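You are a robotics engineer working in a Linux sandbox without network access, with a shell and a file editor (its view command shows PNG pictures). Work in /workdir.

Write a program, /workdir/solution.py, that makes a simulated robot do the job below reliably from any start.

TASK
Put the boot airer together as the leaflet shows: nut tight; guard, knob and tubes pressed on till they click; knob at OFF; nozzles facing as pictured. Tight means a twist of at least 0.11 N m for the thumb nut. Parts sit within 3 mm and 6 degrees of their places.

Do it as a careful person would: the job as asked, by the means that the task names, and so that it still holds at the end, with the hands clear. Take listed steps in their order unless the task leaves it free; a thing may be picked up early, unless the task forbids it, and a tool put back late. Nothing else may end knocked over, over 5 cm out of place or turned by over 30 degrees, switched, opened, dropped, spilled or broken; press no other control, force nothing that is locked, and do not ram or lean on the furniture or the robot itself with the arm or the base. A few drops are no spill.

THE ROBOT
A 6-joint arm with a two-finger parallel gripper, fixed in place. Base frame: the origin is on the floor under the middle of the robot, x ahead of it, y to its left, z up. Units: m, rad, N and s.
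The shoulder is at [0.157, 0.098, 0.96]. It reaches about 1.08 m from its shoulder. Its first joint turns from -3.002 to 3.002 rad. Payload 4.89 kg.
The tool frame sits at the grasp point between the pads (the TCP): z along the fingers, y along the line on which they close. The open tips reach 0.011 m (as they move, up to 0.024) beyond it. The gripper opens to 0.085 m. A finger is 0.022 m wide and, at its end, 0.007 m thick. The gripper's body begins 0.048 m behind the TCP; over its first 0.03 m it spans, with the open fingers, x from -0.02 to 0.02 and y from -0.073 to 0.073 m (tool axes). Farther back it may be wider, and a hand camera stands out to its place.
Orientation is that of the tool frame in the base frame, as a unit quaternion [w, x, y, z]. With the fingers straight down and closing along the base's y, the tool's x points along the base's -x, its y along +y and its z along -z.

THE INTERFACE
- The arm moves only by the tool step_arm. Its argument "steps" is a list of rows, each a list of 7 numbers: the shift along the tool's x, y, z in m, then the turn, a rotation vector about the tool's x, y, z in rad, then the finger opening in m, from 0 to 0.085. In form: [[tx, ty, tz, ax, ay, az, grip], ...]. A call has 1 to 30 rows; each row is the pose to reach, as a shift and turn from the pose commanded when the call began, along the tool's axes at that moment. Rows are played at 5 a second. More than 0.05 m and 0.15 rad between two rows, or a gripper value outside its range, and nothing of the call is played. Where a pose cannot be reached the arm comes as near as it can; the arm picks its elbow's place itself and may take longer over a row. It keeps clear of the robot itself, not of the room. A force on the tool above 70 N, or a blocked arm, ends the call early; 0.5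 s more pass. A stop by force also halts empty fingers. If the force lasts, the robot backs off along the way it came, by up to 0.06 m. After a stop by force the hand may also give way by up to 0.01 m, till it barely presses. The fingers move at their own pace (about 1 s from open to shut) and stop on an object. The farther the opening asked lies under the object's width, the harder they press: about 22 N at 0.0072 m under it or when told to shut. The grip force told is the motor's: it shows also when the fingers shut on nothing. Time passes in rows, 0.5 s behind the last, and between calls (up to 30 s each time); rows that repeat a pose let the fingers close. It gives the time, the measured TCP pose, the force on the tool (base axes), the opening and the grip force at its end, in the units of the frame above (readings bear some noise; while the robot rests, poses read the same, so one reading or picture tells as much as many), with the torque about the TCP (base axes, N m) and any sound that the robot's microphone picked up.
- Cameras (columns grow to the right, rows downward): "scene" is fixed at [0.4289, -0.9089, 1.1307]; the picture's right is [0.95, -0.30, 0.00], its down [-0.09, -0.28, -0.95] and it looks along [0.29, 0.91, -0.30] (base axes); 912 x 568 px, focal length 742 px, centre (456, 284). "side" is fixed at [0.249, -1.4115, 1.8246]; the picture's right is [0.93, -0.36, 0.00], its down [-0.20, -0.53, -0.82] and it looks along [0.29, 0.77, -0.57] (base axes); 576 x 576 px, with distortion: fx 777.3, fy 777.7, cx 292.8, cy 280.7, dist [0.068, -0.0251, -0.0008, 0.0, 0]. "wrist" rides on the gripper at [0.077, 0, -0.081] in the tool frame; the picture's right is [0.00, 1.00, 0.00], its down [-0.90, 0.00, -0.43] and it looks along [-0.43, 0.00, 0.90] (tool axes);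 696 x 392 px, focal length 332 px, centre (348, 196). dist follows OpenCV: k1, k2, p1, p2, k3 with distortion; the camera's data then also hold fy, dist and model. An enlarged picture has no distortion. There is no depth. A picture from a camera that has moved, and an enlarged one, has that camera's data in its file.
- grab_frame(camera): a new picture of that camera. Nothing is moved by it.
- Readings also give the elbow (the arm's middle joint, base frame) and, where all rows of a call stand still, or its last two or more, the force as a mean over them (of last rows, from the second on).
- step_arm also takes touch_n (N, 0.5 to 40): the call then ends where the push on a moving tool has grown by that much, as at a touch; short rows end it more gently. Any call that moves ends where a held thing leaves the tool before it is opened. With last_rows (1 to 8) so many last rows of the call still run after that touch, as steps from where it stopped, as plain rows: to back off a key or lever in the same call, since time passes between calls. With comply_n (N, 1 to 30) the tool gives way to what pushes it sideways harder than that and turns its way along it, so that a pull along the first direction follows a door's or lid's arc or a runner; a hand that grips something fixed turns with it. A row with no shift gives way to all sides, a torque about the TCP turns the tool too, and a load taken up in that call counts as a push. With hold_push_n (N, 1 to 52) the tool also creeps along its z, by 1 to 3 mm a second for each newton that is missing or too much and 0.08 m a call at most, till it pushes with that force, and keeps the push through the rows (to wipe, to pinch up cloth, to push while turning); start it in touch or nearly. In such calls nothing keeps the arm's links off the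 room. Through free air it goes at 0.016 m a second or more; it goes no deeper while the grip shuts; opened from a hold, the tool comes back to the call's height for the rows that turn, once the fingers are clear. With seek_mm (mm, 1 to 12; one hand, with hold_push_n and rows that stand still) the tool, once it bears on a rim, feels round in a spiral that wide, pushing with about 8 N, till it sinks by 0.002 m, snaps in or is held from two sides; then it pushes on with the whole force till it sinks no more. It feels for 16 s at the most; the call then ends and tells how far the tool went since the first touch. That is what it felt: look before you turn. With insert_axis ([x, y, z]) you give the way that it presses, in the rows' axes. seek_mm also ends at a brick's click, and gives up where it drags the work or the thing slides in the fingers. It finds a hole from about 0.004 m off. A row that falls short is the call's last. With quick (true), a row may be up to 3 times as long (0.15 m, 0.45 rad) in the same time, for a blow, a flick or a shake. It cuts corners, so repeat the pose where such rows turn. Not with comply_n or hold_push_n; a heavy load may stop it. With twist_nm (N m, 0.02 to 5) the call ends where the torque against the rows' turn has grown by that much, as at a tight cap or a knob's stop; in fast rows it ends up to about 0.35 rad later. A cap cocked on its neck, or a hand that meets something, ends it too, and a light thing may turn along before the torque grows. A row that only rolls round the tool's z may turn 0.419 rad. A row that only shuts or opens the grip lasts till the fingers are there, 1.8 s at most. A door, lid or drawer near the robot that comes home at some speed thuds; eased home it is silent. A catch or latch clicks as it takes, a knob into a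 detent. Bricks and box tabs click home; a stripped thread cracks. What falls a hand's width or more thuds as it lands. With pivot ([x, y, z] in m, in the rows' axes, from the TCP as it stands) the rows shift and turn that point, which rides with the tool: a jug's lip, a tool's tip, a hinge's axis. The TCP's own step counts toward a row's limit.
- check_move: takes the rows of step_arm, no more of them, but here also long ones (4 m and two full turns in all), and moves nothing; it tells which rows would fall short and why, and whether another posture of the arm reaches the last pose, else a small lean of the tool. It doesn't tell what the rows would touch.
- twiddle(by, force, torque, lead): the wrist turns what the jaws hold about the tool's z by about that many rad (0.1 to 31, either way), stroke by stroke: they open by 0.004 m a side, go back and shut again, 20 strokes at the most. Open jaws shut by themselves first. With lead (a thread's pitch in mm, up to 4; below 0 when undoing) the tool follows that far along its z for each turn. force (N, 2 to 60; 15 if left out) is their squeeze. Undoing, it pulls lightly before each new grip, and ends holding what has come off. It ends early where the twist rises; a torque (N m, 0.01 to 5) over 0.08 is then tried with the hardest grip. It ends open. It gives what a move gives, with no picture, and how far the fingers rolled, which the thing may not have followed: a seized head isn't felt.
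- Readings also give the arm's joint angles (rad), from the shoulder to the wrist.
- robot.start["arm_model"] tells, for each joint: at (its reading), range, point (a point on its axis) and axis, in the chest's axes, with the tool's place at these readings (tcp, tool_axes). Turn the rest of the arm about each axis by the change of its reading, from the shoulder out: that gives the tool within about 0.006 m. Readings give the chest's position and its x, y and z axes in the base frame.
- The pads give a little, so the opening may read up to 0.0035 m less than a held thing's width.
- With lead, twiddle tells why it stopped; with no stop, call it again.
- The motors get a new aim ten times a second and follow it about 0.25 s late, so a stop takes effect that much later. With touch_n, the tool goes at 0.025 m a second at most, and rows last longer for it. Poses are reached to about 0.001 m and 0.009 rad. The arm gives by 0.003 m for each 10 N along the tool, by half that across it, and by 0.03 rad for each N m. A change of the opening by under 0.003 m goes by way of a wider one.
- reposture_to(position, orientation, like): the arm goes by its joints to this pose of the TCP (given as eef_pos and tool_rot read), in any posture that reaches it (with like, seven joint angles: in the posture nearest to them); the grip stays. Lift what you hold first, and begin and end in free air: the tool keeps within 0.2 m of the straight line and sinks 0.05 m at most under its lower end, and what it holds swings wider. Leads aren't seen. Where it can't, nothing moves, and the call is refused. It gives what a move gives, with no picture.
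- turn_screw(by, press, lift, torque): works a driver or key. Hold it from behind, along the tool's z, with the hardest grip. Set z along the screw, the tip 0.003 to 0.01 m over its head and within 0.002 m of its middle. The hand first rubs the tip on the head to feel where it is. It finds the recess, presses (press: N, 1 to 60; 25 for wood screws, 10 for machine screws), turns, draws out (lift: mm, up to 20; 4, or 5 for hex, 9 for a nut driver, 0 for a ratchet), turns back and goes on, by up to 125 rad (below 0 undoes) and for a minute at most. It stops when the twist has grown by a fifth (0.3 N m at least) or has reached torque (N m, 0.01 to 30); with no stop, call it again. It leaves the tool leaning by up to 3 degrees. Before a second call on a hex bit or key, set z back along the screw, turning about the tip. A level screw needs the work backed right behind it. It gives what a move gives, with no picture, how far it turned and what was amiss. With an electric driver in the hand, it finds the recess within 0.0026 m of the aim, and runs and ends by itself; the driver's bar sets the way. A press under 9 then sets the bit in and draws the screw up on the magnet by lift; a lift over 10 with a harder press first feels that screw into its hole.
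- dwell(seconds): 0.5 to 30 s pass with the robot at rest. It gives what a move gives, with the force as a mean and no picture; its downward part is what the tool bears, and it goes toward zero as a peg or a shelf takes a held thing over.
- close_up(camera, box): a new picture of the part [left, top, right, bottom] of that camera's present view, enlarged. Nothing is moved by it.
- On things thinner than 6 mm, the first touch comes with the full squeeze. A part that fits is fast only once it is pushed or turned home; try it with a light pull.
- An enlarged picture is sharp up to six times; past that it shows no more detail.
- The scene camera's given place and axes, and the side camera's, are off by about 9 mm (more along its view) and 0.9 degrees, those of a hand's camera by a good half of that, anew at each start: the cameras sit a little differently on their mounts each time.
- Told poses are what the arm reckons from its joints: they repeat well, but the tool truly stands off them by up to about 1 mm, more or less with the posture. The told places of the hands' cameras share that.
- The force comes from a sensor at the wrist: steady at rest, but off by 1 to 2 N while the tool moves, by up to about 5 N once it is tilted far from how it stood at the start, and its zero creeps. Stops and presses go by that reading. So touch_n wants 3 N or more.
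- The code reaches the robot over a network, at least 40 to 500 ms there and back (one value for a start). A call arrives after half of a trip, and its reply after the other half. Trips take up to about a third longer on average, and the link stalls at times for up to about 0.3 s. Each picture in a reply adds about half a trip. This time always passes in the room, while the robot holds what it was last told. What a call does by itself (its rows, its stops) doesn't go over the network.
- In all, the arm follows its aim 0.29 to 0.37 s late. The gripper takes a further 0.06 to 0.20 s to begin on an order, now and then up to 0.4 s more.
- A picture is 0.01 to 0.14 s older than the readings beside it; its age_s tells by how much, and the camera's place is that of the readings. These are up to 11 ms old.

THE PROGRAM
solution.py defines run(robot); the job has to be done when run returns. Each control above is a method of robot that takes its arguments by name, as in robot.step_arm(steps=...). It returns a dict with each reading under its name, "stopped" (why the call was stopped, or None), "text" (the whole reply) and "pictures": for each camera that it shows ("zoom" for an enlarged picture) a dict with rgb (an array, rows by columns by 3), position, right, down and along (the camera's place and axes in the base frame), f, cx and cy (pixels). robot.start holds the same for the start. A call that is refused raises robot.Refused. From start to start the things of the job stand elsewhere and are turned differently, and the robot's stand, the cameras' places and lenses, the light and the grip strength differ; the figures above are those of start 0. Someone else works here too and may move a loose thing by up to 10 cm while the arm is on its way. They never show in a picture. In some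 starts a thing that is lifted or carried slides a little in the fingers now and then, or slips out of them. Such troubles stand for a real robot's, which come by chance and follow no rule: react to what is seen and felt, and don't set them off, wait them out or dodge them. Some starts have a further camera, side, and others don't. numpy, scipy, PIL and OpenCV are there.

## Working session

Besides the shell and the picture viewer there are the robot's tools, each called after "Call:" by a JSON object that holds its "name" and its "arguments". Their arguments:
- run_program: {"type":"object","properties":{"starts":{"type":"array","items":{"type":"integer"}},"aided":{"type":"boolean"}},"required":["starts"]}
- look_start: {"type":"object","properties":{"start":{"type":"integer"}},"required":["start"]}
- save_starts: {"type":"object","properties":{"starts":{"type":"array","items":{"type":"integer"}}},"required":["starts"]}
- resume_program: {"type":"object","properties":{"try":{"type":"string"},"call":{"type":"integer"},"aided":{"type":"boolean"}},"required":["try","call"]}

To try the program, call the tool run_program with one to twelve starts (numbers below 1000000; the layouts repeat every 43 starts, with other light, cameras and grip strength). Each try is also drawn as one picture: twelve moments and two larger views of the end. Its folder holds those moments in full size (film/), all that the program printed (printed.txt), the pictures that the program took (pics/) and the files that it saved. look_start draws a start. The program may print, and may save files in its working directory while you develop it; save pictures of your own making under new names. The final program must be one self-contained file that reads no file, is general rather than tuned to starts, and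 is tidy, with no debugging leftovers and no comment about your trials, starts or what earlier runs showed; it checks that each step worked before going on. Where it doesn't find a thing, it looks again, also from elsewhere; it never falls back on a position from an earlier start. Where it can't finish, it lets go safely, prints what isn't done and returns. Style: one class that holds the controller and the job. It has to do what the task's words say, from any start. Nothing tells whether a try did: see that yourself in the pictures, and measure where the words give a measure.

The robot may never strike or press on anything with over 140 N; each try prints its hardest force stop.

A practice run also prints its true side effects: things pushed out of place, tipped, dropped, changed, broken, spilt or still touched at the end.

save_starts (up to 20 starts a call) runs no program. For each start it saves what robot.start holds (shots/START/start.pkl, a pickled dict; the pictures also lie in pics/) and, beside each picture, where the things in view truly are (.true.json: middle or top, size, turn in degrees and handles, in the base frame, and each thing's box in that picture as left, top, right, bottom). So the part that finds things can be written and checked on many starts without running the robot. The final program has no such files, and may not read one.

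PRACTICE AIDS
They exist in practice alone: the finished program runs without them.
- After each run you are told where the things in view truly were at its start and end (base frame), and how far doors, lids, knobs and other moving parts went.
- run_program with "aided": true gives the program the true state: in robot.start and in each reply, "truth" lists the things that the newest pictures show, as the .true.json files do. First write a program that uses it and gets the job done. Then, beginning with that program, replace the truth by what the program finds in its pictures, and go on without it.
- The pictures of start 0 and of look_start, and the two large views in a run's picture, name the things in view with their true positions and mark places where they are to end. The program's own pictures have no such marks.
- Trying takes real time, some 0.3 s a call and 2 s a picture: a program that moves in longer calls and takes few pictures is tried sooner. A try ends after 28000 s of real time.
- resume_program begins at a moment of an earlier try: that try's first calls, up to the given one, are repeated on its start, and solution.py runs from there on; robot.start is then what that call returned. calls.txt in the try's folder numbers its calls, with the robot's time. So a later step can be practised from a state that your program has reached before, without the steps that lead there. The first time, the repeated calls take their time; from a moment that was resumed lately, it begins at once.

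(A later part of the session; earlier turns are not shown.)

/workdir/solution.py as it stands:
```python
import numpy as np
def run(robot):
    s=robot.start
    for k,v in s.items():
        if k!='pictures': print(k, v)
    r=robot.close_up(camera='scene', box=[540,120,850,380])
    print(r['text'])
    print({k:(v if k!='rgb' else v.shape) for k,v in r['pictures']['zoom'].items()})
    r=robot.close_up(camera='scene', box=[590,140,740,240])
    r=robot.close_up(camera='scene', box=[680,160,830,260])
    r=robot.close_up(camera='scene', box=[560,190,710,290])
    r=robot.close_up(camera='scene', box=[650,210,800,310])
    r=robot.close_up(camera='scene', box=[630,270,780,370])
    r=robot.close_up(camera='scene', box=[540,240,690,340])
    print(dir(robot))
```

View /tmp/m0.png

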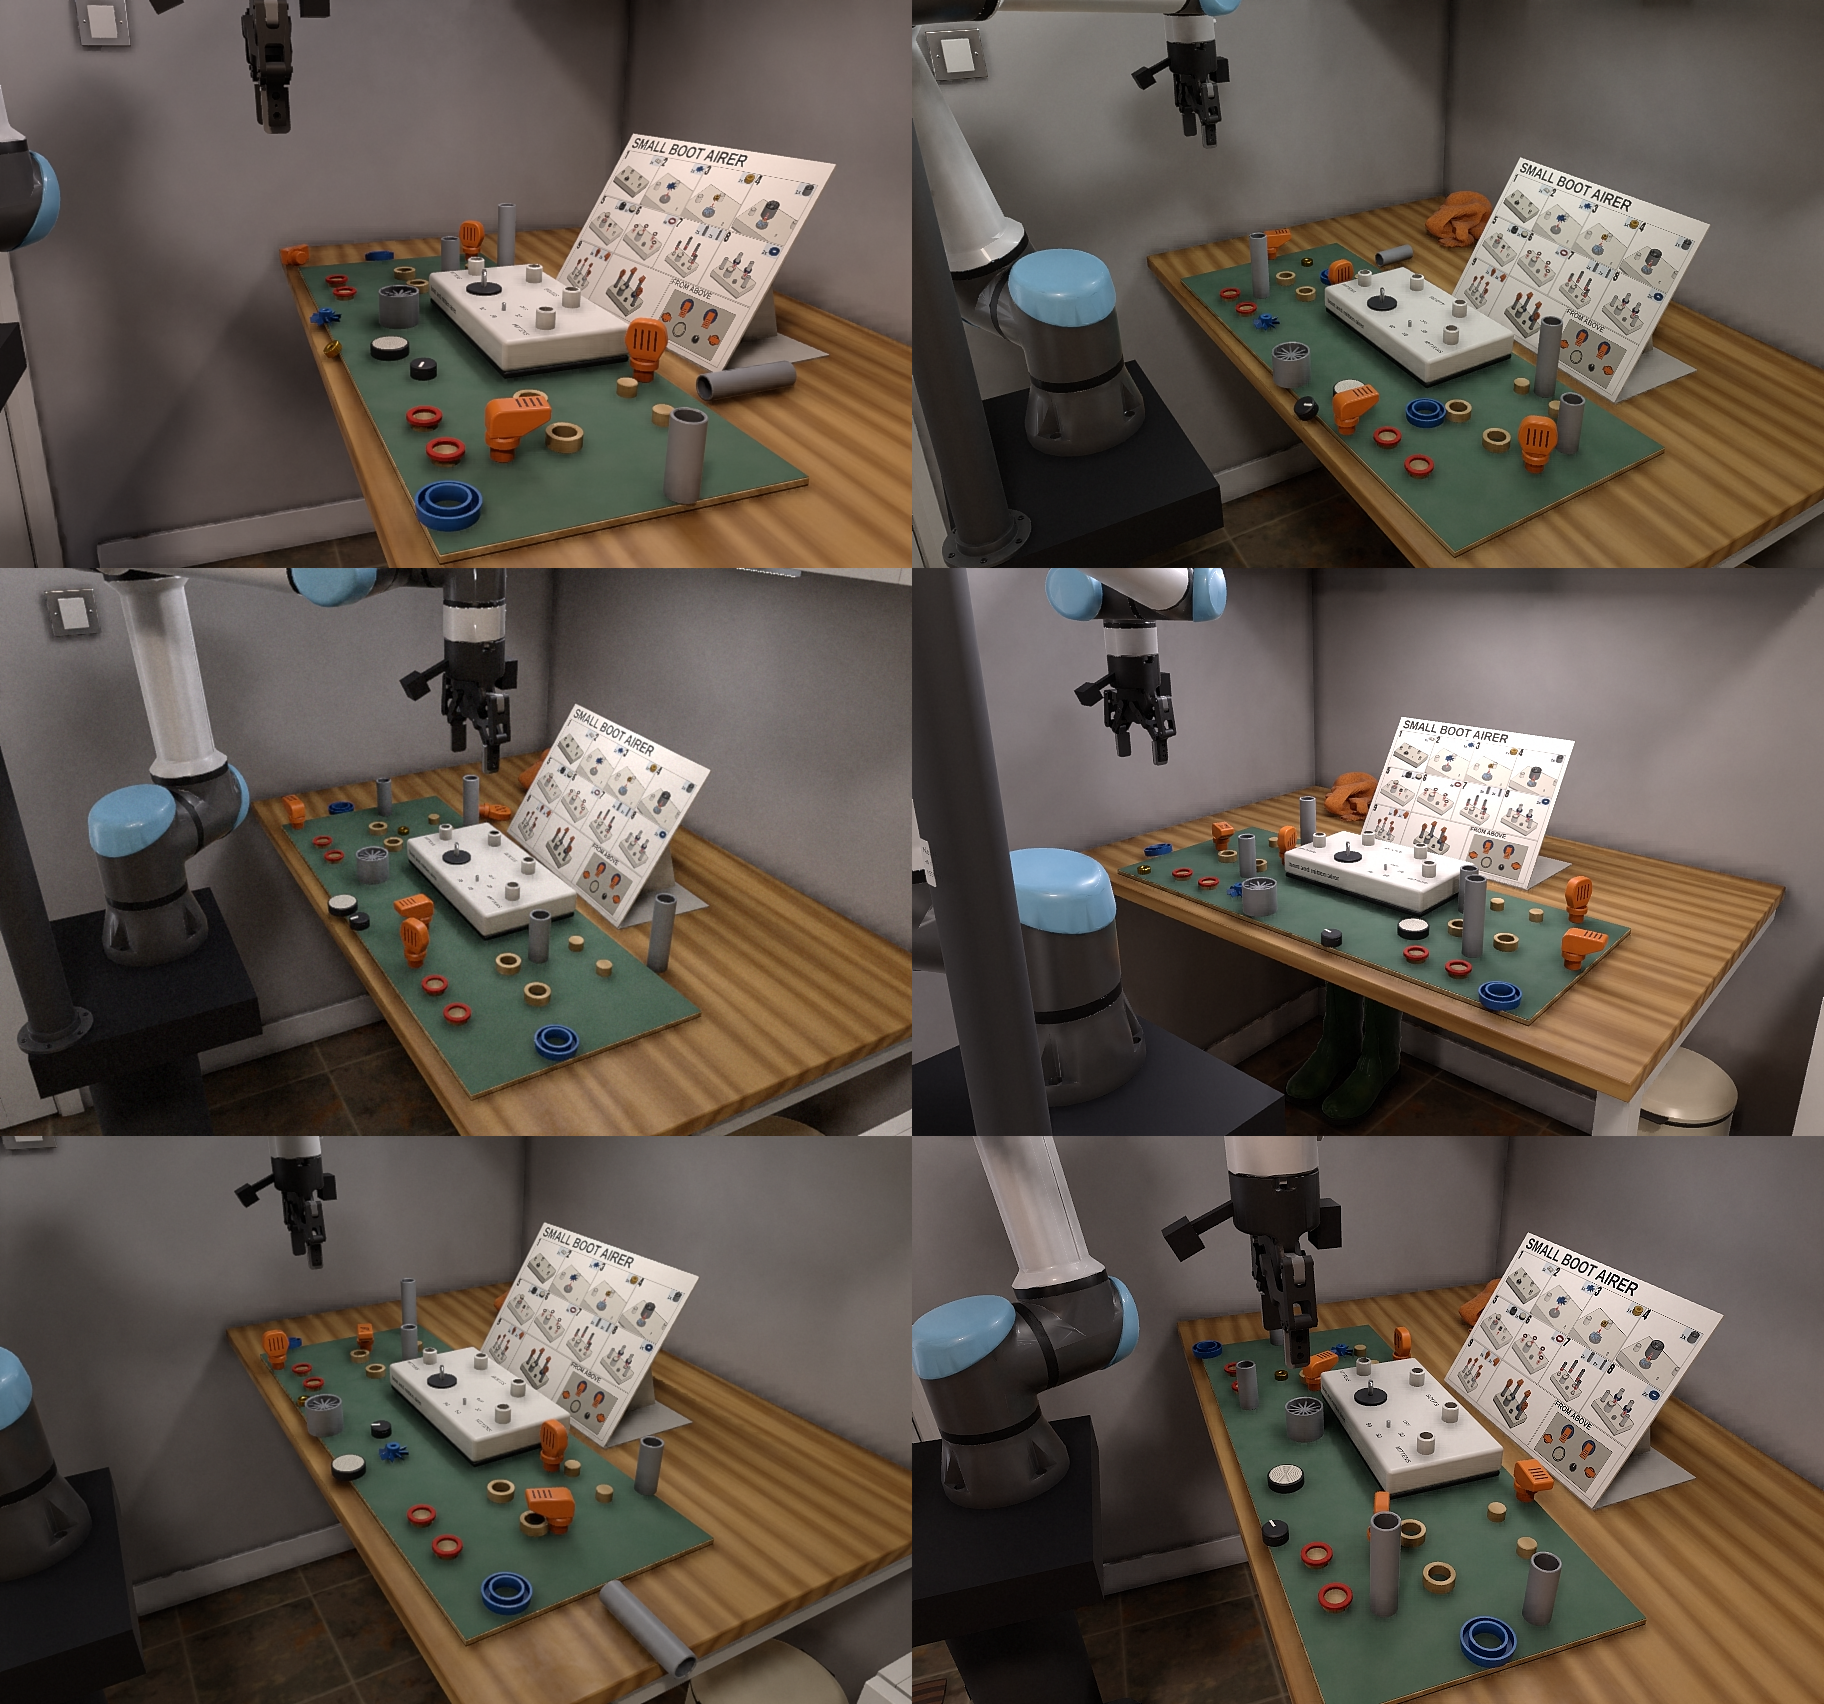

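View /tmp/m6.png

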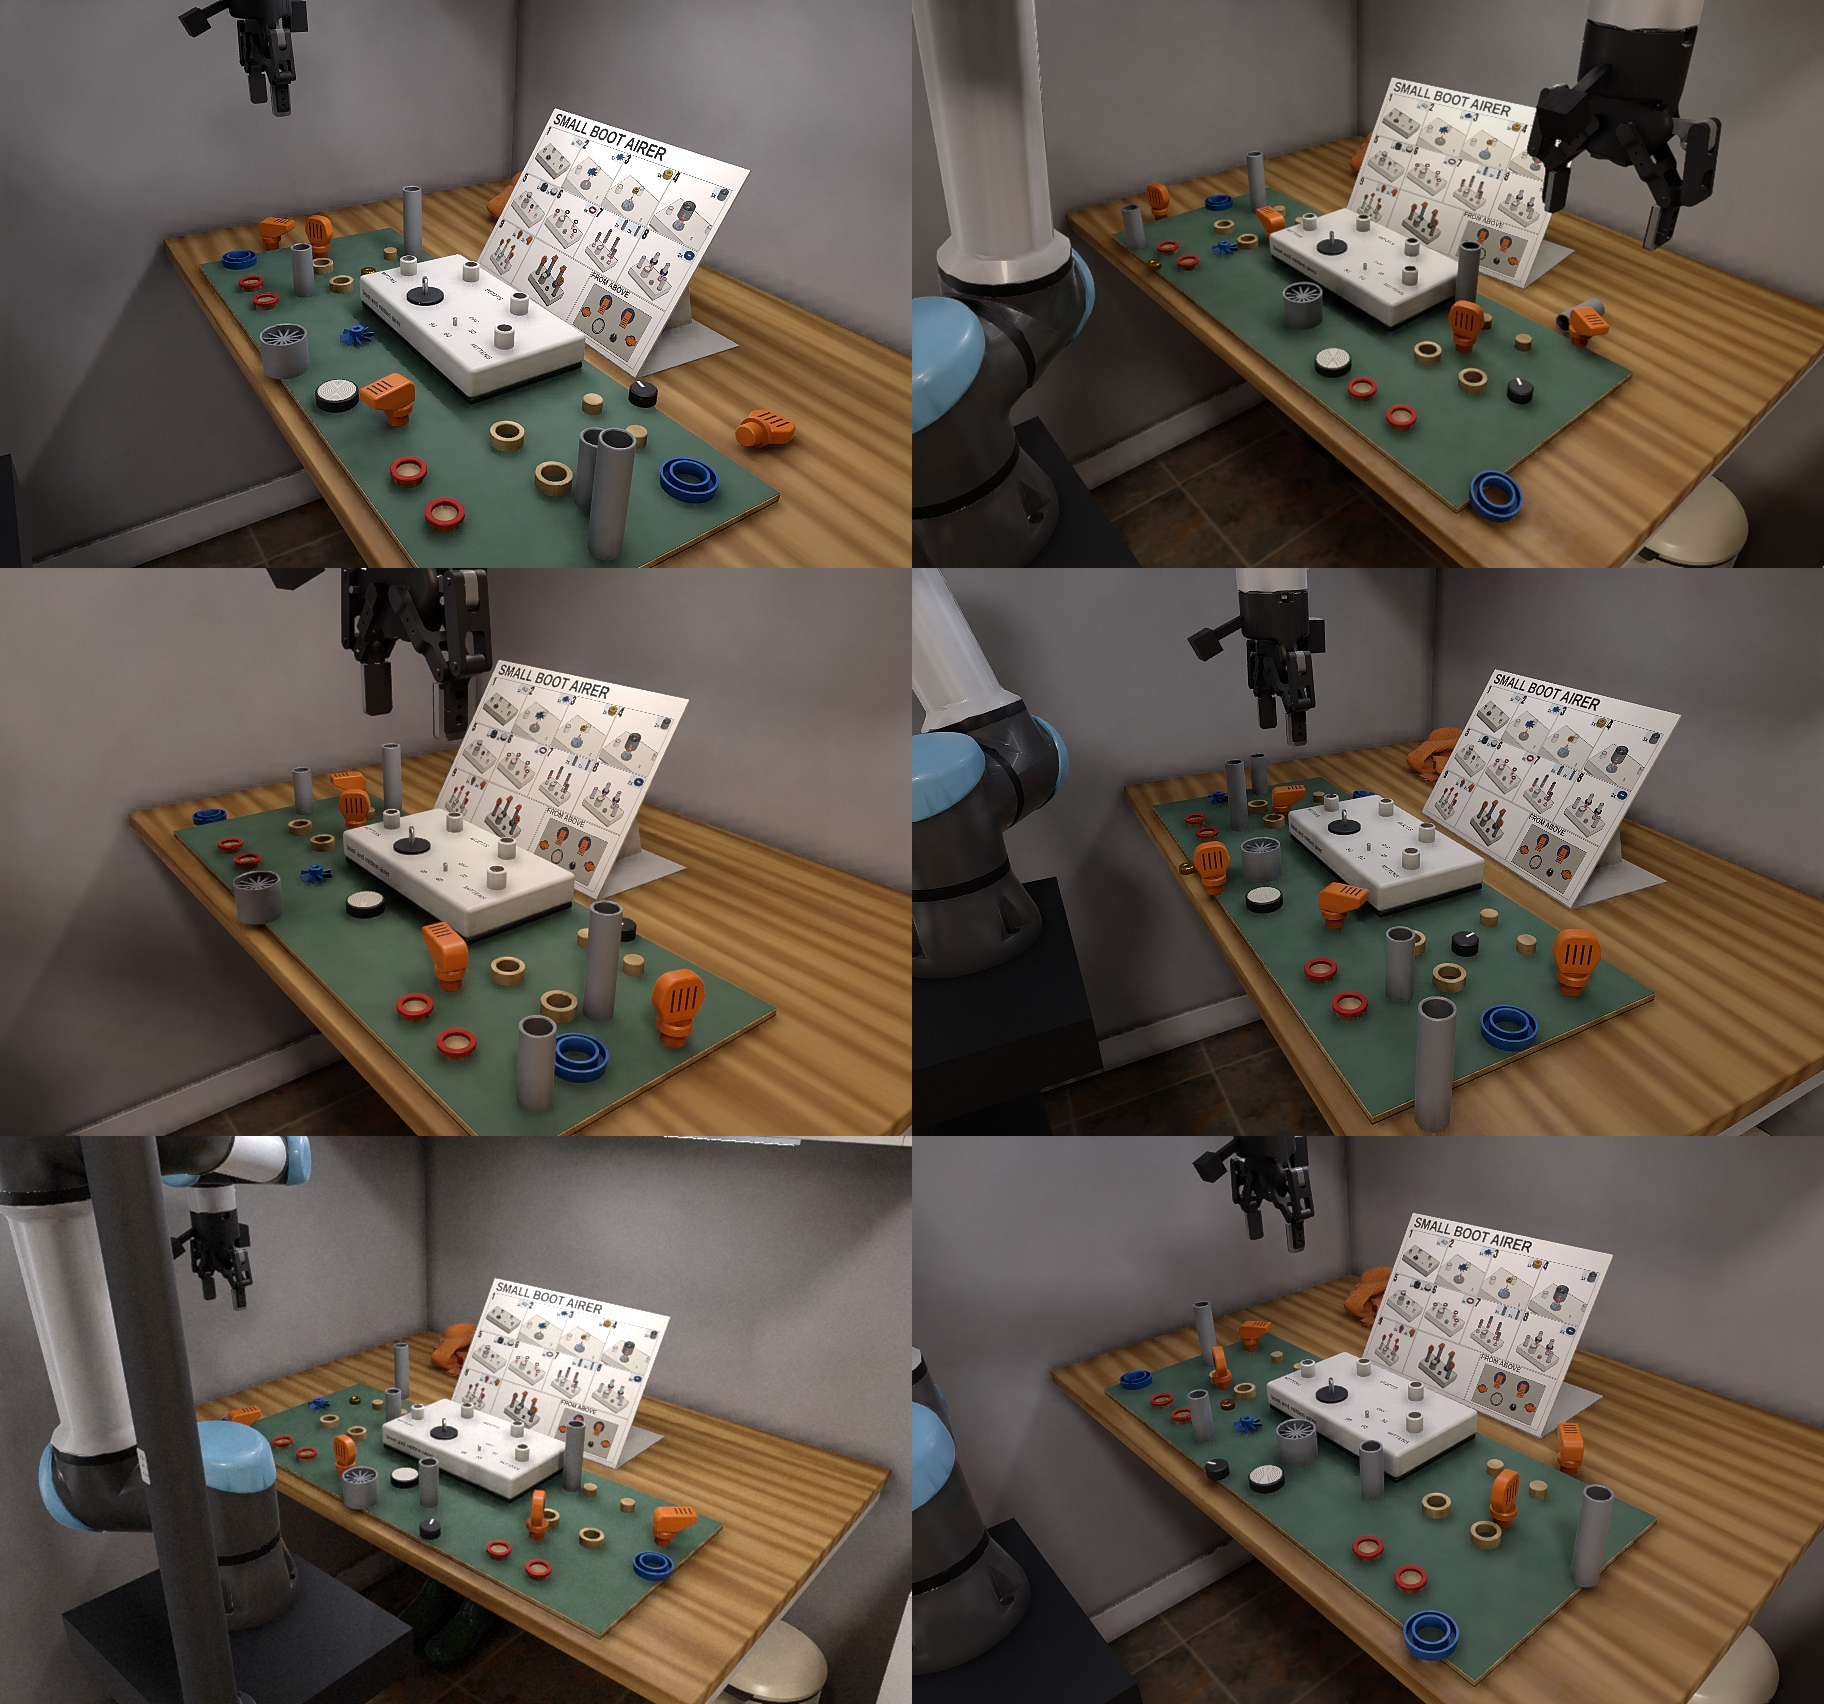

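View /tmp/m12.png

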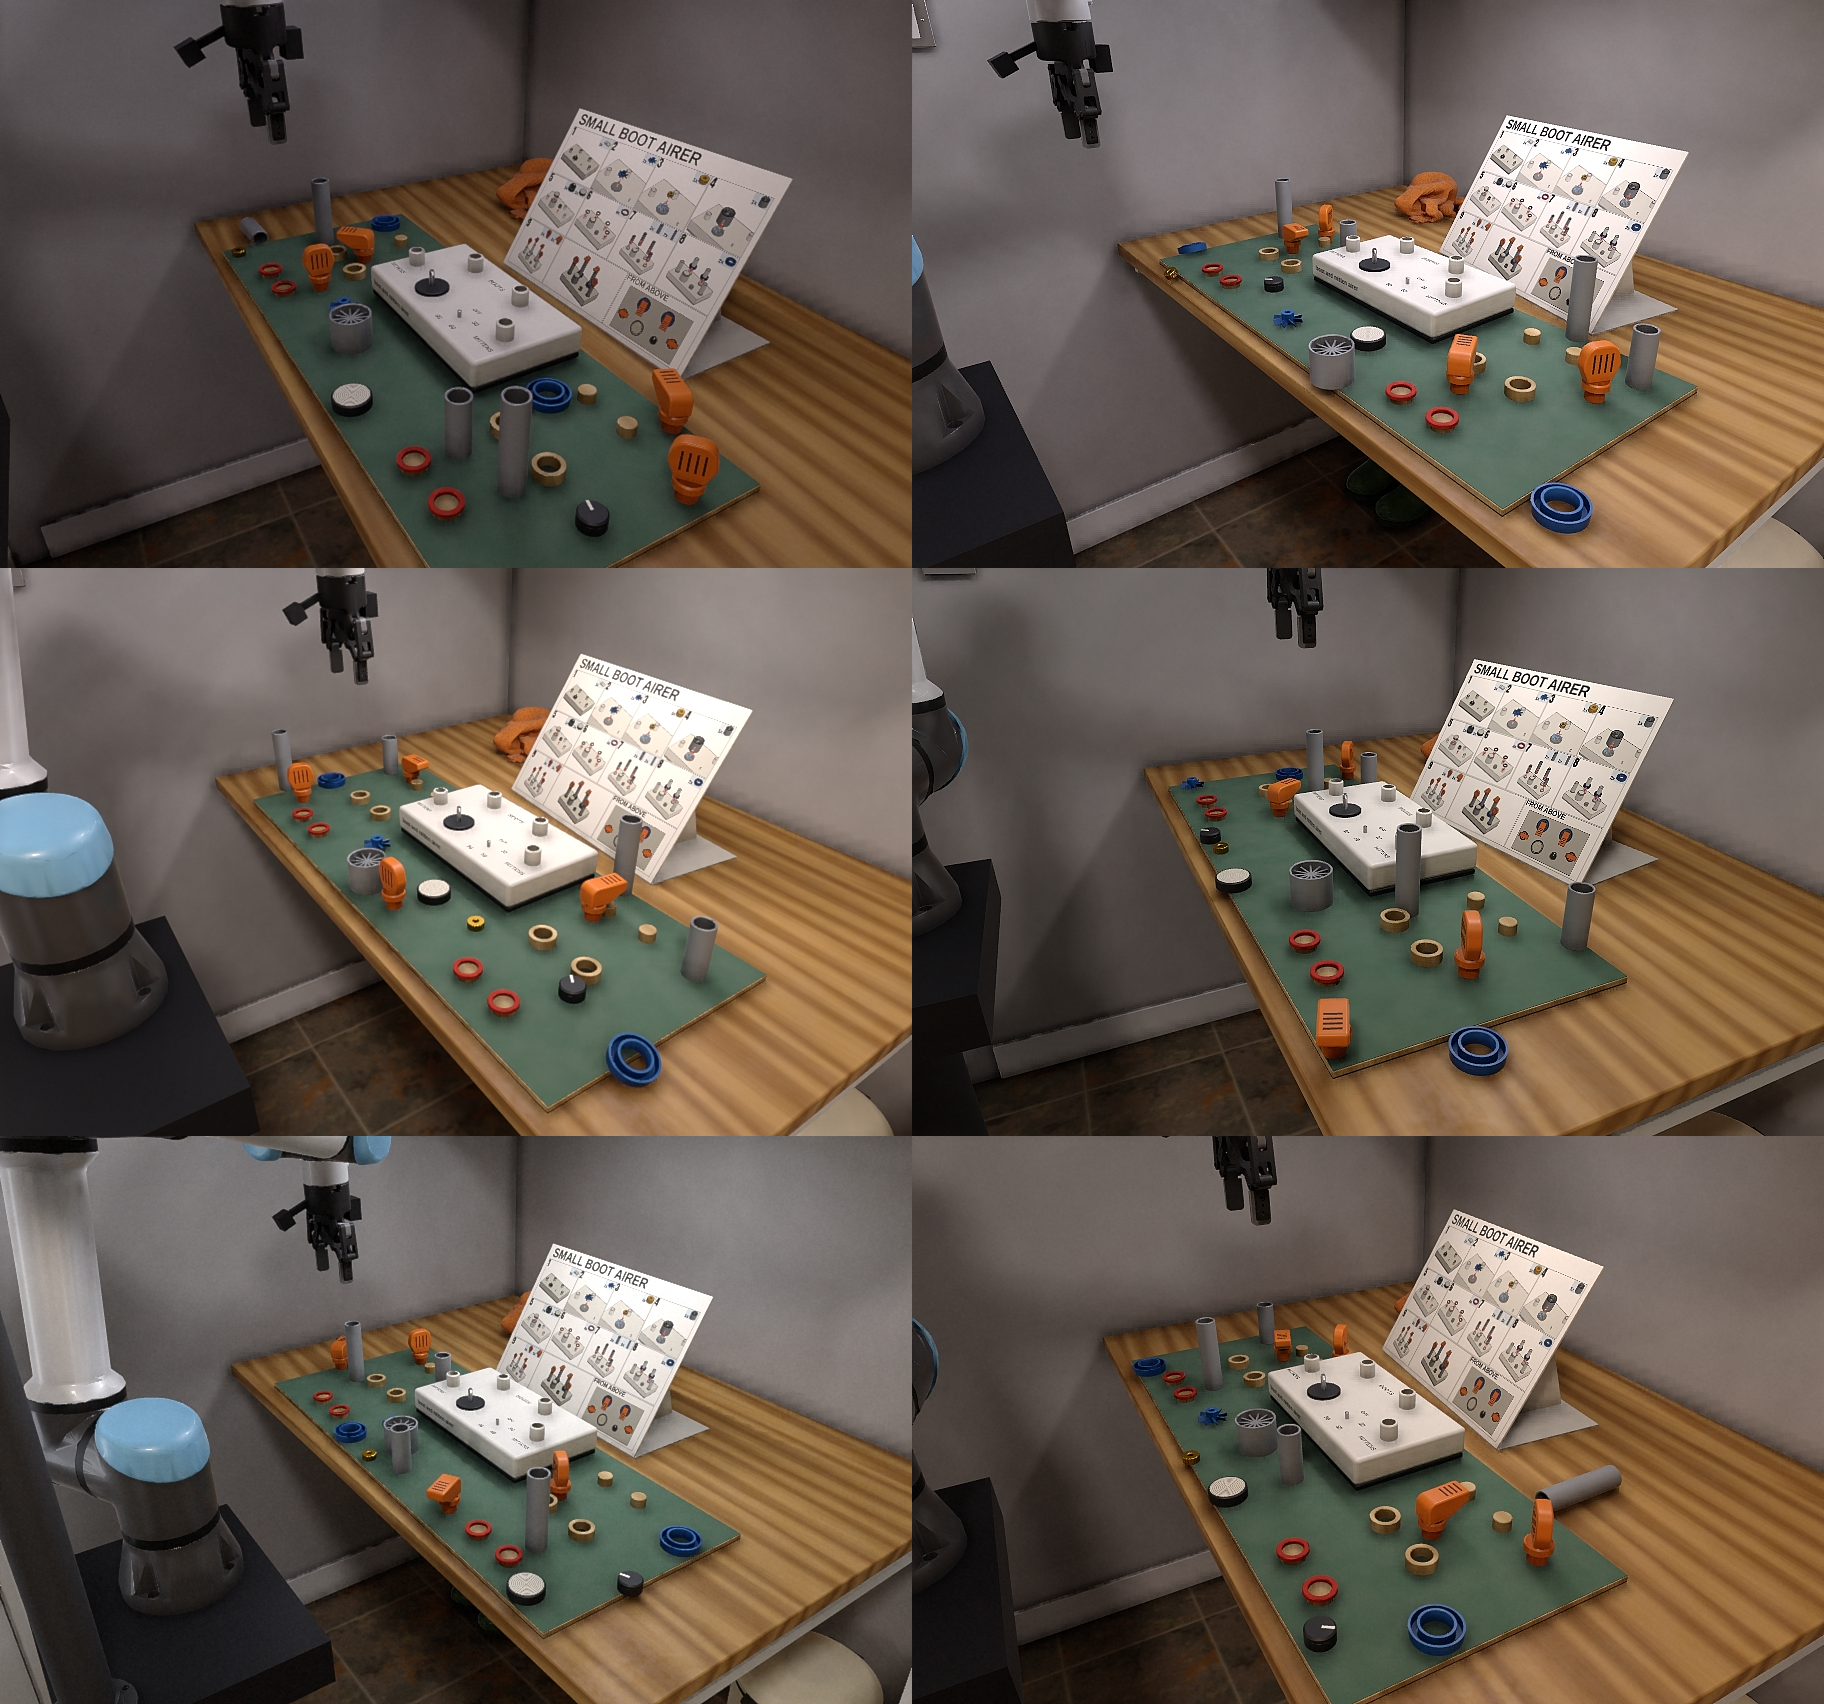

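```bash
cd /workdir; python -c "
import json,glob,pickle
import collections
names=collections.Counter()
for i in range(20):
    T={}
    for f in glob.glob(f'shots/{i}/pics/*.true.json'):
        for t in json.load(open(f))['things']:
            T[(t['name'],tuple(t.get('centre',t.get('top'))))]=t
    s=pickle.load(open(f'shots/{i}/start.pkl','rb'))
    print(i,len(T),s['eef_pos'],s['chest position'],s['chest axes'][0],list(s['pictures']),s['pictures']['wrist']['f'], s['pictures']['wrist']['rgb'].shape)
    for t in T.values():
        names[t['name'],tuple(t['size'])]+=1
        if t['name']=='heater base' or t['tilt']>0 : print('    ',t['name'],t['centre'],t['yaw'],t['tilt'],t['foot_top_z'])
print(names)
"
```

```text
0 16 [0.4782, -0.2257, 1.0814] [-0.0001, 0.0001, 0.9598] [1.0, 0.0004, 0.0] ['scene', 'wrist', 'side'] 332.4 (392, 696, 3)
     heater base [0.826, 0.023, 0.793] -89.0 0 [0.75, 0.836]
     boot nozzle [0.568, 0.529, 0.757] -64.0 94 [0.738, 0.777]
     drip collar [0.721, 0.497, 0.753] -86.0 11 [0.739, 0.767]
     thumb nut [0.556, 0.031, 0.751] 95.0 35 [0.739, 0.764]
1 16 [0.3497, 0.2805, 1.0921] [-0.0, -0.0002, 0.9599] [1.0, 0.0, 0.0] ['scene', 'wrist', 'side'] 332.4 (392, 696, 3)
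     heater base [0.624, 0.045, 0.793] -89.0 0 [0.75, 0.836]
     timer knob [0.355, -0.066, 0.755] -144.0 28 [0.737, 0.774]
2 16 [0.4751, -0.2518, 1.1102] [0.0, -0.0001, 0.96] [1.0, 0.0004, 0.0] ['scene', 'wrist', 'side'] 332.4 (392, 696, 3)
     heater base [0.625, -0.015, 0.793] -90.0 0 [0.75, 0.836]
     mitten nozzle [0.799, 0.279, 0.755] 67.0 99 [0.732, 0.779]
3 16 [0.4097, 0.3225, 1.0382] [0.0, -0.0, 0.9601] [1.0, 0.0, 0.0] ['scene', 'wrist', 'side'] 332.4 (392, 696, 3)
     heater base [0.784, 0.144, 0.793] -90.0 0 [0.75, 0.836]
     drip collar [0.64, 0.62, 0.753] 37.0 11 [0.738, 0.768]
4 16 [0.5127, 0.2623, 1.0223] [-0.0001, 0.0001, 0.96] [1.0, 0.0, 0.0] ['scene', 'wrist', 'side'] 332.4 (392, 696, 3)
     heater base [0.734, 0.107, 0.793] -90.0 0 [0.75, 0.836]
     drip collar [0.536, 0.577, 0.754] 55.0 12 [0.737, 0.77]
5 16 [0.3852, -0.278, 1.065] [-0.0, -0.0001, 0.9599] [1.0, 0.0004, 0.0] ['scene', 'wrist', 'side'] 332.4 (392, 696, 3)
     heater base [0.625, -0.015, 0.793] -90.0 0 [0.75, 0.836]
6 16 [0.5243, 0.3437, 1.0746] [-0.0003, -0.0001, 0.96] [1.0, 0.0004, 0.0] ['scene', 'wrist', 'side'] 332.4 (392, 696, 3)
     heater base [0.725, 0.185, 0.793] -90.0 0 [0.75, 0.836]
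     mitten nozzle [0.903, -0.186, 0.755] -85.0 99 [0.732, 0.779]
7 16 [0.5268, -0.3314, 1.1084] [-0.0002, 0.0, 0.9602] [1.0, 0.0004, 0.0] ['scene', 'wrist', 'side'] 332.4 (392, 696, 3)
     heater base [0.727, 0.19, 0.793] -90.0 0 [0.75, 0.836]
     drip collar [0.51, -0.279, 0.754] -4.0 13 [0.739, 0.769]
8 16 [0.5378, -0.1597, 1.1044] [-0.0001, -0.0, 0.9599] [1.0, 0.0004, 0.0] ['scene', 'wrist', 'side'] 332.4 (392, 696, 3)
     heater base [0.826, 0.195, 0.793] -91.0 0 [0.75, 0.836]
9 16 [0.4318, -0.072, 1.02] [0.0, 0.0002, 0.96] [1.0, 0.0004, 0.0] ['scene', 'wrist', 'side'] 332.4 (392, 696, 3)
     heater base [0.625, 0.035, 0.793] -90.0 0 [0.75, 0.836]
     drip collar [0.753, 0.308, 0.754] 21.0 12 [0.738, 0.77]
10 16 [0.3264, 0.4, 1.0641] [0.0001, 0.0002, 0.9599] [1.0, 0.0004, 0.0] ['scene', 'wrist', 'side'] 332.4 (392, 696, 3)
     heater base [0.625, 0.085, 0.793] -90.0 0 [0.75, 0.836]
     drip collar [0.414, 0.562, 0.753] 121.0 11 [0.738, 0.768]
11 16 [0.5565, 0.0622, 1.0847] [-0.0001, -0.0, 0.9599] [1.0, 0.0004, 0.0] ['scene', 'wrist', 'side'] 332.4 (392, 696, 3)
     heater base [0.686, 0.039, 0.793] -90.0 0 [0.75, 0.836]
12 16 [0.5393, 0.1528, 1.0584] [-0.0001, 0.0002, 0.96] [1.0, 0.0004, 0.0] ['scene', 'wrist', 'side'] 332.4 (392, 696, 3)
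     heater base [0.776, 0.032, 0.793] -89.0 0 [0.75, 0.836]
13 16 [0.3515, 0.2566, 1.0421] [-0.0, 0.0, 0.96] [1.0, 0.0004, 0.0] ['scene', 'wrist', 'side'] 332.4 (392, 696, 3)
     heater base [0.775, 0.035, 0.793] -90.0 0 [0.75, 0.836]
     drip collar [0.587, 0.492, 0.756] -120.0 17 [0.737, 0.776]
     thumb nut [0.502, 0.396, 0.75] 126.0 28 [0.737, 0.764]
14 16 [0.5462, 0.32, 1.0302] [-0.0, 0.0, 0.9598] [1.0, 0.0, 0.0] ['scene', 'wrist', 'side'] 332.4 (392, 696, 3)
     heater base [0.675, 0.085, 0.793] -90.0 0 [0.75, 0.836]
     drip collar [0.528, -0.372, 0.756] -104.0 18 [0.738, 0.775]
15 16 [0.5836, -0.0057, 1.0977] [-0.0, 0.0001, 0.9602] [1.0, 0.0004, 0.0] ['scene', 'wrist', 'side'] 332.4 (392, 696, 3)
     heater base [0.725, 0.035, 0.793] -90.0 0 [0.75, 0.836]
16 16 [0.4749, 0.3587, 1.0393] [0.0001, 0.0001, 0.96] [1.0, 0.0, 0.0] ['scene', 'wrist', 'side'] 332.4 (392, 696, 3)
     heater base [0.675, 0.137, 0.793] -91.0 0 [0.75, 0.836]
17 16 [0.5162, 0.0575, 1.1109] [0.0002, 0.0001, 0.96] [1.0, 0.0004, 0.0] ['scene', 'wrist', 'side'] 332.4 (392, 696, 3)
     heater base [0.675, 0.085, 0.793] -90.0 0 [0.75, 0.836]
18 16 [0.6414, -0.0526, 1.0749] [0.0001, -0.0, 0.9601] [1.0, 0.0004, 0.0] ['scene', 'wrist', 'side'] 332.4 (392, 696, 3)
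     heater base [0.725, 0.135, 0.793] -90.0 0 [0.75, 0.836]
     boot nozzle [0.622, -0.375, 0.757] -97.0 94 [0.738, 0.777]
     mitten nozzle [0.554, 0.678, 0.755] 40.0 99 [0.732, 0.779]
19 16 [0.5603, 0.0112, 1.0526] [-0.0001, -0.0, 0.9599] [1.0, 0.0, 0.0] ['scene', 'wrist', 'side'] 332.4 (392, 696, 3)
     heater base [0.675, 0.185, 0.793] -90.0 0 [0.75, 0.836]
     drip collar [0.555, 0.656, 0.754] 1.0 12 [0.74, 0.768]
Counter({('seal ring', (0.039, 0.039, 0.006)): 80, ('boot nozzle', (0.035, 0.062, 0.058)): 40, ('drip collar', (0.059, 0.059, 0.016)): 40, ('mitten nozzle', (0.051, 0.035, 0.078)): 40, ('heater base', (0.32, 0.18, 0.086)): 20, ('fan wheel', (0.048, 0.048, 0.018)): 20, ('air filter', (0.052, 0.052, 0.016)): 20, ('fan guard', (0.06, 0.06, 0.05)): 20, ('timer knob', (0.034, 0.034, 0.018)): 20, ('thumb nut', (0.025, 0.025, 0.011)): 19, ('long tube', (0.032, 0.032, 0.125)): 1})
```

```bash
cd /workdir; mkdir -p dev; cat > dev/lib0.py <<'E'
import numpy as np, time, pickle
from scipy.spatial.transform import Rotation as Rot
np.set_printoptions(precision=4, suppress=True, linewidth=160)
DOWN=np.diag([-1.,1,-1])
def rz(a): return Rot.from_rotvec([0,0,a]).as_matrix()
def ry(a): return Rot.from_rotvec([0,a,0]).as_matrix()
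def rx(a): return Rot.from_rotvec([a,0,0]).as_matrix()
def ori(yaw=0,tilt=0): return rz(np.radians(yaw))@ry(-np.radians(tilt))@DOWN
class Arm:
    def __init__(s,robot):
        s.r=robot; s.upd(robot.start); s.cp=s.p.copy(); s.cR=s.R.copy(); s.g=0.085
    def upd(s,r):
        s.last=r
        if 'eef_pos' in r:
            s.p=np.array(r['eef_pos']); q=r['tool_rot']; s.R=Rot.from_quat([*q[1:],q[0]]).as_matrix()
            s.F=np.array(r['contact_force']); s.w=r['gripper_width']
        return r
    def sync(s): s.cp=s.p.copy(); s.cR=s.R.copy()
    def go(s,p=None,R=None,g=None,step=0.045,astep=0.14,hold=0,**kw):
        p=s.cp if p is None else np.array(p,float); R=s.cR if R is None else R
        if g is not None: s.g=g
        while True:
            d=s.cR.T@(p-s.cp); w=Rot.from_matrix(s.cR.T@R).as_rotvec()
            n=max(1,int(np.ceil(max(np.linalg.norm(d)/step,np.linalg.norm(w)/astep))))
            m=min(n,30-hold)
            rows=[[*(d*k/n),*(w*k/n),s.g] for k in range(1,m+1)]
            rows+=[rows[-1]]*hold
            r=s.upd(s.r.step_arm(steps=[[float(x) for x in a] for a in rows],**kw))
            s.cp=s.cp+s.cR@(d*m/n); s.cR=s.cR@Rot.from_rotvec(w*m/n).as_matrix()
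            if r['stopped']:
                print('STOP',r['stopped']); s.sync(); return r
            if m==n: return r
    def look_from(s,target,dist,R):
        cam=np.array([0.077,0,-0.081]); al=np.array([-0.43,0,0.903])
        return s.go(np.array(target)-R@(cam+al*dist),R)
    def zoom(s,P,rad,cam='wrist'):
        if cam=='wrist':
            c=s.r.start['pictures']['wrist'] if 'wrist' in s.r.start['pictures'] else None
            pos=s.p+s.R@np.array([0.077,0,-0.081]); A=s.R@np.array([[0,1,0],[-0.903,0,-0.43],[-0.43,0,0.903]]).T; f,cx,cy=332.4,348,196
        else:
            c=s.cams[cam]; pos=c['position']; A=np.array([c['right'],c['down'],c['along']]).T; f,cx,cy=c['f'],c['cx'],c['cy']
        v=A.T@(np.array(P)-pos); u=f*v[0]/v[2]+cx; w=f*v[1]/v[2]+cy; h=f*rad/v[2]
        return s.r.close_up(camera=cam,box=[int(max(0,u-h)),int(max(0,w-h)),int(min(2*cx,u+h)),int(min(2*cy,w+h))])
E
cat > dev/e1.py <<'E'
def run(robot):
    a=Arm(robot)
    T={t['name']:t for t in robot.start['truth']}
    B=np.array(T['heater base']['centre'])
    t=time.time()
    r=a.go([B[0]-0.12,B[1],1.05],ori(0,25))
    print(time.time()-t, r['text'], list(r['pictures']), list(r))
    print(a.cp,a.p)
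    t=time.time()
    r=robot.grab_frame(camera='wrist'); print(time.time()-t,r['text'],list(r))
    for box in [[200,100,500,300],[250,130,350,190],[340,130,440,190],[250,170,350,230],[340,170,440,230],[250,210,350,270],[340,210,440,270]]:
        t=time.time();r=robot.close_up(camera='wrist',box=box); print(time.time()-t,r['text'])
    print(robot.check_move(steps=[[-0.6,0,0,0,0,0,0.085]])['text'])
E
cat dev/lib0.py dev/e1.py > solution.py
```

```text
(no output)
```

Call:
{"name": "run_program", "arguments": {"starts": [5], "aided": true}}

```text
start 5: the program ran to its end; ended at 6 s after 10 calls; force stops 0; side effects: none; picture: runs/003_start5/film.png
truly, at the start (base frame, m): heater base middle [0.625, -0.015, 0.793], turned -90.0 degrees; fan wheel middle [0.628, 0.309, 0.759], turned 84.0 degrees; air filter middle [0.417, -0.08, 0.758], turned 163.0 degrees; seal ring middle [0.413, 0.295, 0.761], turned -90.0 degrees; boot nozzle middle [0.55, 0.191, 0.779], turned 111.0 degrees; drip collar middle [0.378, 0.406, 0.758], turned -12.0 degrees; seal ring middle [0.413, -0.325, 0.761], turned -90.0 degrees; boot nozzle middle [0.72, -0.239, 0.779], turned -8.0 degrees; drip collar middle [0.546, -0.438, 0.758], turned -13.0 degrees; seal ring middle [0.413, 0.22, 0.761], turned -90.0 degrees; mitten nozzle middle [0.719, 0.215, 0.789], turned -91.0 degrees; seal ring middle [0.413, -0.25, 0.761], turned -90.0 degrees; mitten nozzle middle [0.496, -0.254, 0.789], turned -113.0 degrees; thumb nut middle [0.49, 0.246, 0.755], turned 163.0 degrees; fan guard middle [0.48, 0.044, 0.775], turned -172.0 degrees; timer knob middle [0.375, -0.192, 0.759], turned 9.0 degrees
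truly, at the end (base frame, m): heater base middle [0.625, -0.015, 0.793], turned -90.0 degrees; fan wheel middle [0.628, 0.309, 0.759], turned 84.0 degrees; air filter middle [0.417, -0.08, 0.758], turned 163.0 degrees; seal ring middle [0.413, 0.295, 0.761], turned -90.0 degrees; boot nozzle middle [0.55, 0.191, 0.779], turned 111.0 degrees; drip collar middle [0.378, 0.406, 0.758], turned -12.0 degrees; seal ring middle [0.413, -0.325, 0.761], turned -90.0 degrees; boot nozzle middle [0.72, -0.239, 0.779], turned -8.0 degrees; drip collar middle [0.546, -0.438, 0.758], turned -13.0 degrees; seal ring middle [0.413, 0.22, 0.761], turned -90.0 degrees; mitten nozzle middle [0.719, 0.215, 0.789], turned -91.0 degrees; seal ring middle [0.413, -0.25, 0.761], turned -90.0 degrees; mitten nozzle middle [0.496, -0.254, 0.789], turned -113.0 degrees; thumb nut middle [0.49, 0.246, 0.755], turned 163.0 degrees; fan guard middle [0.48, 0.044, 0.775], turned -172.0 degrees; timer knob middle [0.375, -0.192, 0.759], turned 9.0 degrees
2.324159860610962 clock: 2.2
eef_pos: [0.5045, -0.0143, 1.0499]
tool_rot: [0.215, -0.001, 0.977, -0.001]
contact_force: [0.2, -0.4, -0.1]
ft_torque: [0.02, -0.02, 0.0]
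gripper_width: 0.0853
grip_force: 0.0
joint angles: [-0.442, -0.353, 0.0, 2.255, 2.299, 1.391, -0.407]
elbow: [-0.0701, 0.069, 1.359]
joints allow a turn about the tool's z of: [3.316, -2.618]
chest position: [-0.0, -0.0001, 0.9599]
chest axes: [[1.0, 0.0001, 0.0], [-0.0001, 1.0, 0.0], [0.0, 0.0, 1.0]] [] ['stopped', 'text', 'clock', 'eef_pos', 'tool_rot', 'contact_force', 'ft_torque', 'gripper_width', 'grip_force', 'joint angles', 'elbow', "joints allow a turn about the tool's z of", 'chest position', 'chest axes', 'truth', 'pictures']
[ 0.505 -0.015  1.05 ] [ 0.5045 -0.0143  1.0499]
2.454244375228882 taken ['stopped', 'text', 'taken', 'truth', 'pictures']
1.1261928081512451 1.96 times; it has an f, cx and cy of its own
1.1195380687713623 6.53 times; it has an f, cx and cy of its own
1.0979642868041992 6.53 times; it has an f, cx and cy of its own
1.1413087844848633 6.53 times; it has an f, cx and cy of its own
1.0484833717346191 6.53 times; it has an f, cx and cy of its own
1.101109504699707 6.53 times; it has an f, cx and cy of its own
0.8499007225036621 6.53 times; it has an f, cx and cy of its own
would fall short: row 1 (row 1: joint 3 at its end (1 is at the shoulder); short by 0.125 m and 0.0 rad; no clear posture reaches the last pose from here)
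```

```bash
cd /workdir; cat > dev/mont.py <<'E'
import sys
from PIL import Image, ImageDraw
# mont.py out cols scale files...
out,cols,sc=sys.argv[1],int(sys.argv[2]),float(sys.argv[3]); fs=sys.argv[4:]
ims=[Image.open(f).convert('RGB') for f in fs]
ims=[i.resize((int(i.width*sc),int(i.height*sc)),Image.LANCZOS) for i in ims]
w=max(i.width for i in ims);h=max(i.height for i in ims)
W=Image.new('RGB',(w*cols,h*((len(ims)+cols-1)//cols)))
d=ImageDraw.Draw(W)
for j,im in enumerate(ims):
    W.paste(im,((j%cols)*w,(j//cols)*h)); d.text(((j%cols)*w+3,(j//cols)*h+3),fs[j].split('/')[-1][:-4],fill=(255,255,0))
W.save(out)
E
ls runs/003_start5/pics; python dev/mont.py /tmp/a.png 2 1 runs/003_start5/pics/00[1-9]*.png; cat runs/003_start5/pics/00[1-4]*.json
```

```text
000_scene.json
000_scene.png
000_side.json
000_side.png
000_wrist.json
000_wrist.png
002_wrist.json
002_wrist.png
003_zoom.json
003_zoom.png
004_zoom.json
004_zoom.png
005_zoom.json
005_zoom.png
006_zoom.json
006_zoom.png
007_zoom.json
007_zoom.png
008_zoom.json
008_zoom.png
009_zoom.json
009_zoom.png
{"position": [0.4005, -0.0138, 1.0906], "right": [0.0009, 1.0, -0.0001], "down": [0.6383, -0.0005, 0.7698], "along": [0.7698, -0.0008, -0.6383], "f": 332.4, "cx": 348.0, "cy": 196.0, "age_s": 0.037}{"position": [0.4005, -0.014, 1.0906], "right": [0.0006, 1.0, 0.0003], "down": [0.6378, -0.0006, 0.7701], "along": [0.7701, -0.0003, -0.6378], "f": 651.5, "cx": 344.1, "cy": 188.2, "age_s": 0.049}{"position": [0.4005, -0.014, 1.0906], "right": [0.0006, 1.0, 0.0002], "down": [0.6379, -0.0006, 0.7701], "along": [0.7701, -0.0003, -0.6379], "f": 2171.8, "cx": 661.6, "cy": 431.2, "age_s": 0.037}
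```

View /tmp/a.png

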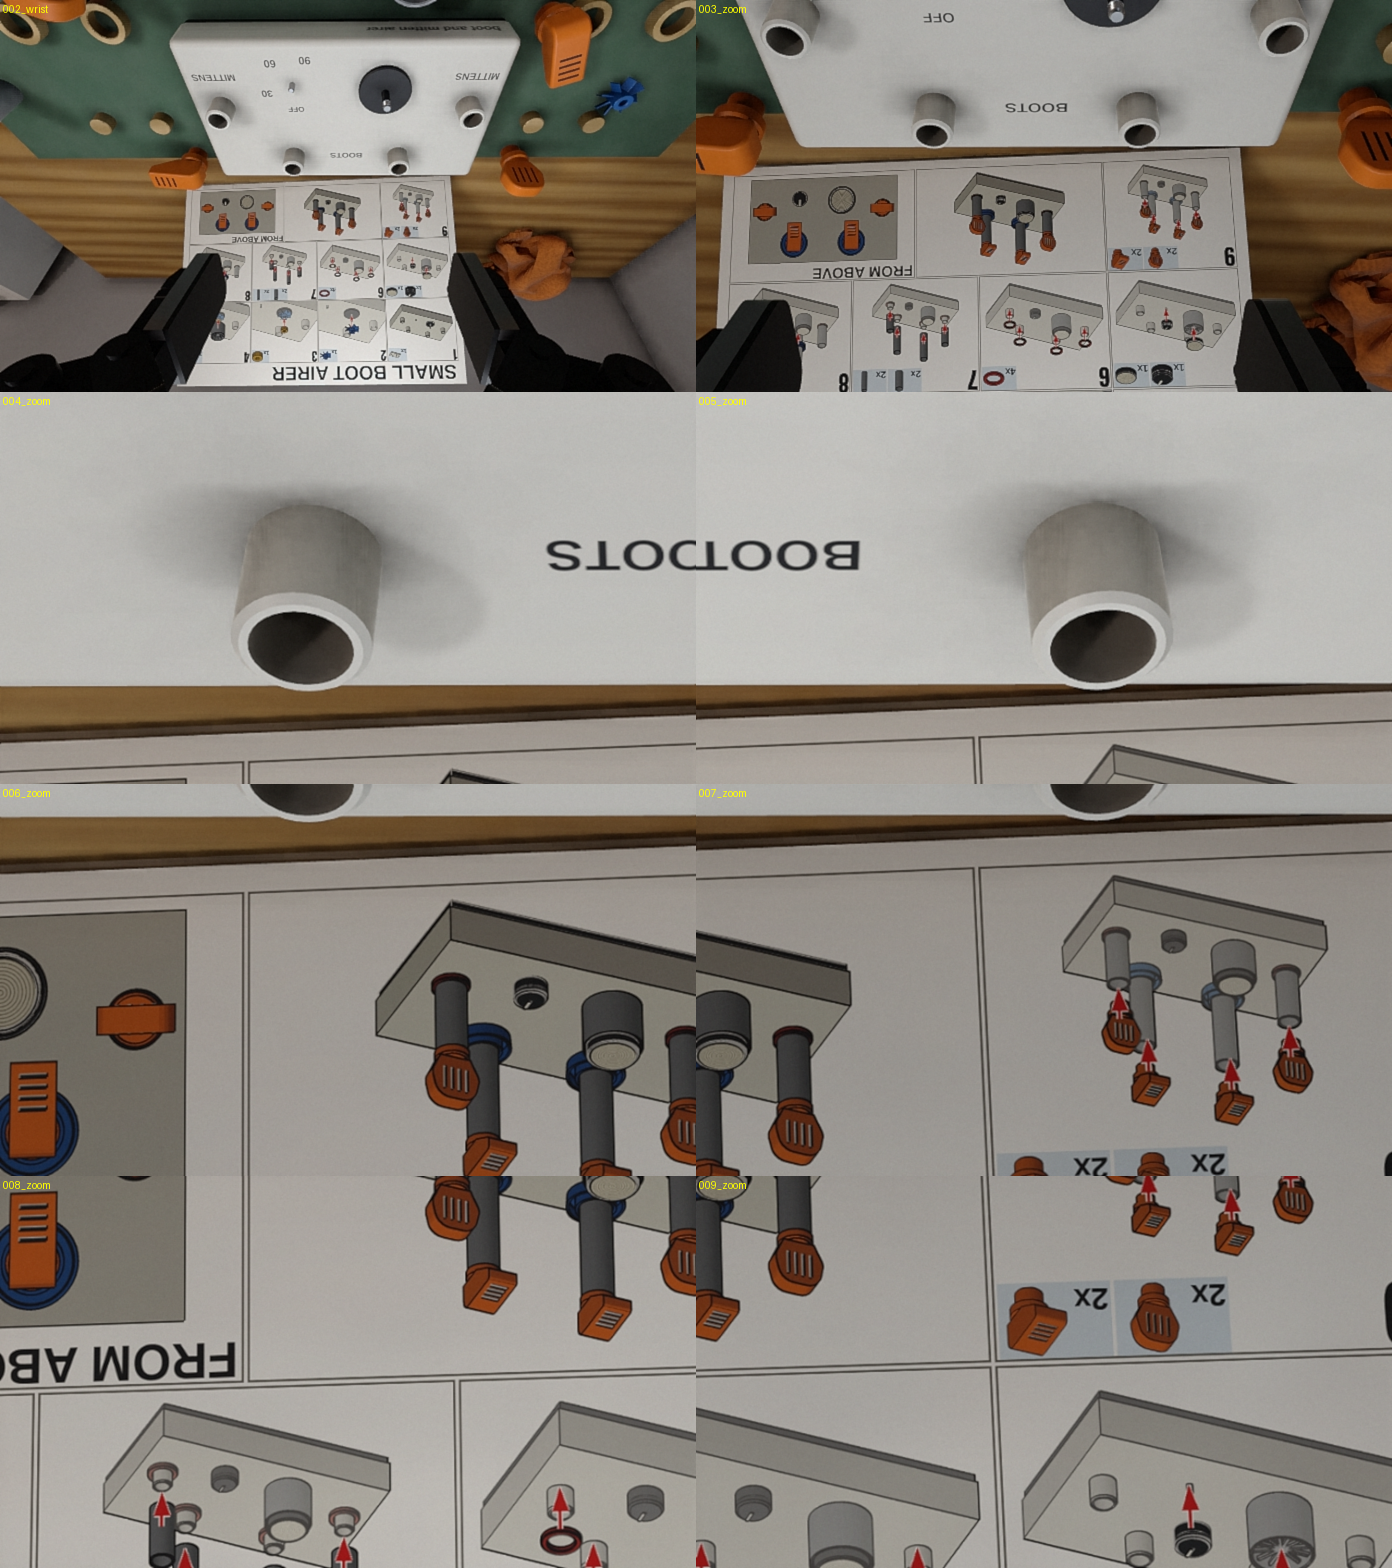

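```bash
cd /workdir; cat > dev/e1.py <<'E'
def run(robot):
    a=Arm(robot)
    T={t['name']:np.array(t['centre']) for t in robot.start['truth']}
    B=T['heater base']
    a.go([B[0]-0.12,B[1],1.05],ori(0,25))
    for box in [[185,180,290,245],[220,240,340,300],[330,240,450,300],[245,295,350,365],[315,295,420,365]]:
        robot.close_up(camera='wrist',box=box)
    def look(P,rad,tilts=(-25,20),d=0.2):
        for t in tilts:
            R=ori(0,t)
            a.go([*a.cp[:2],1.0])
            p=np.array(P)-R@(np.array([0.077,0,-0.081])+np.array([-0.43,0,0.903])*d); p[2]=max(p[2],0.91)
            a.go([*p[:2],1.0],R); a.go(p,R,hold=2)
            a.zoom(P,rad)
    look([B[0]-0.025,B[1]+0.045,0.82],0.035)
    look([B[0]-0.035,B[1]-0.055,0.81],0.012)
    for n,r in [('fan wheel',.03),('thumb nut',.02),('fan guard',.045),('air filter',.035),('timer knob',.025),('seal ring',.025),('drip collar',.035),('boot nozzle',.045),('mitten nozzle',.05)]:
        look(T[n],r)
E
cat dev/lib0.py dev/e1.py > solution.py
```

```text
(no output)
```

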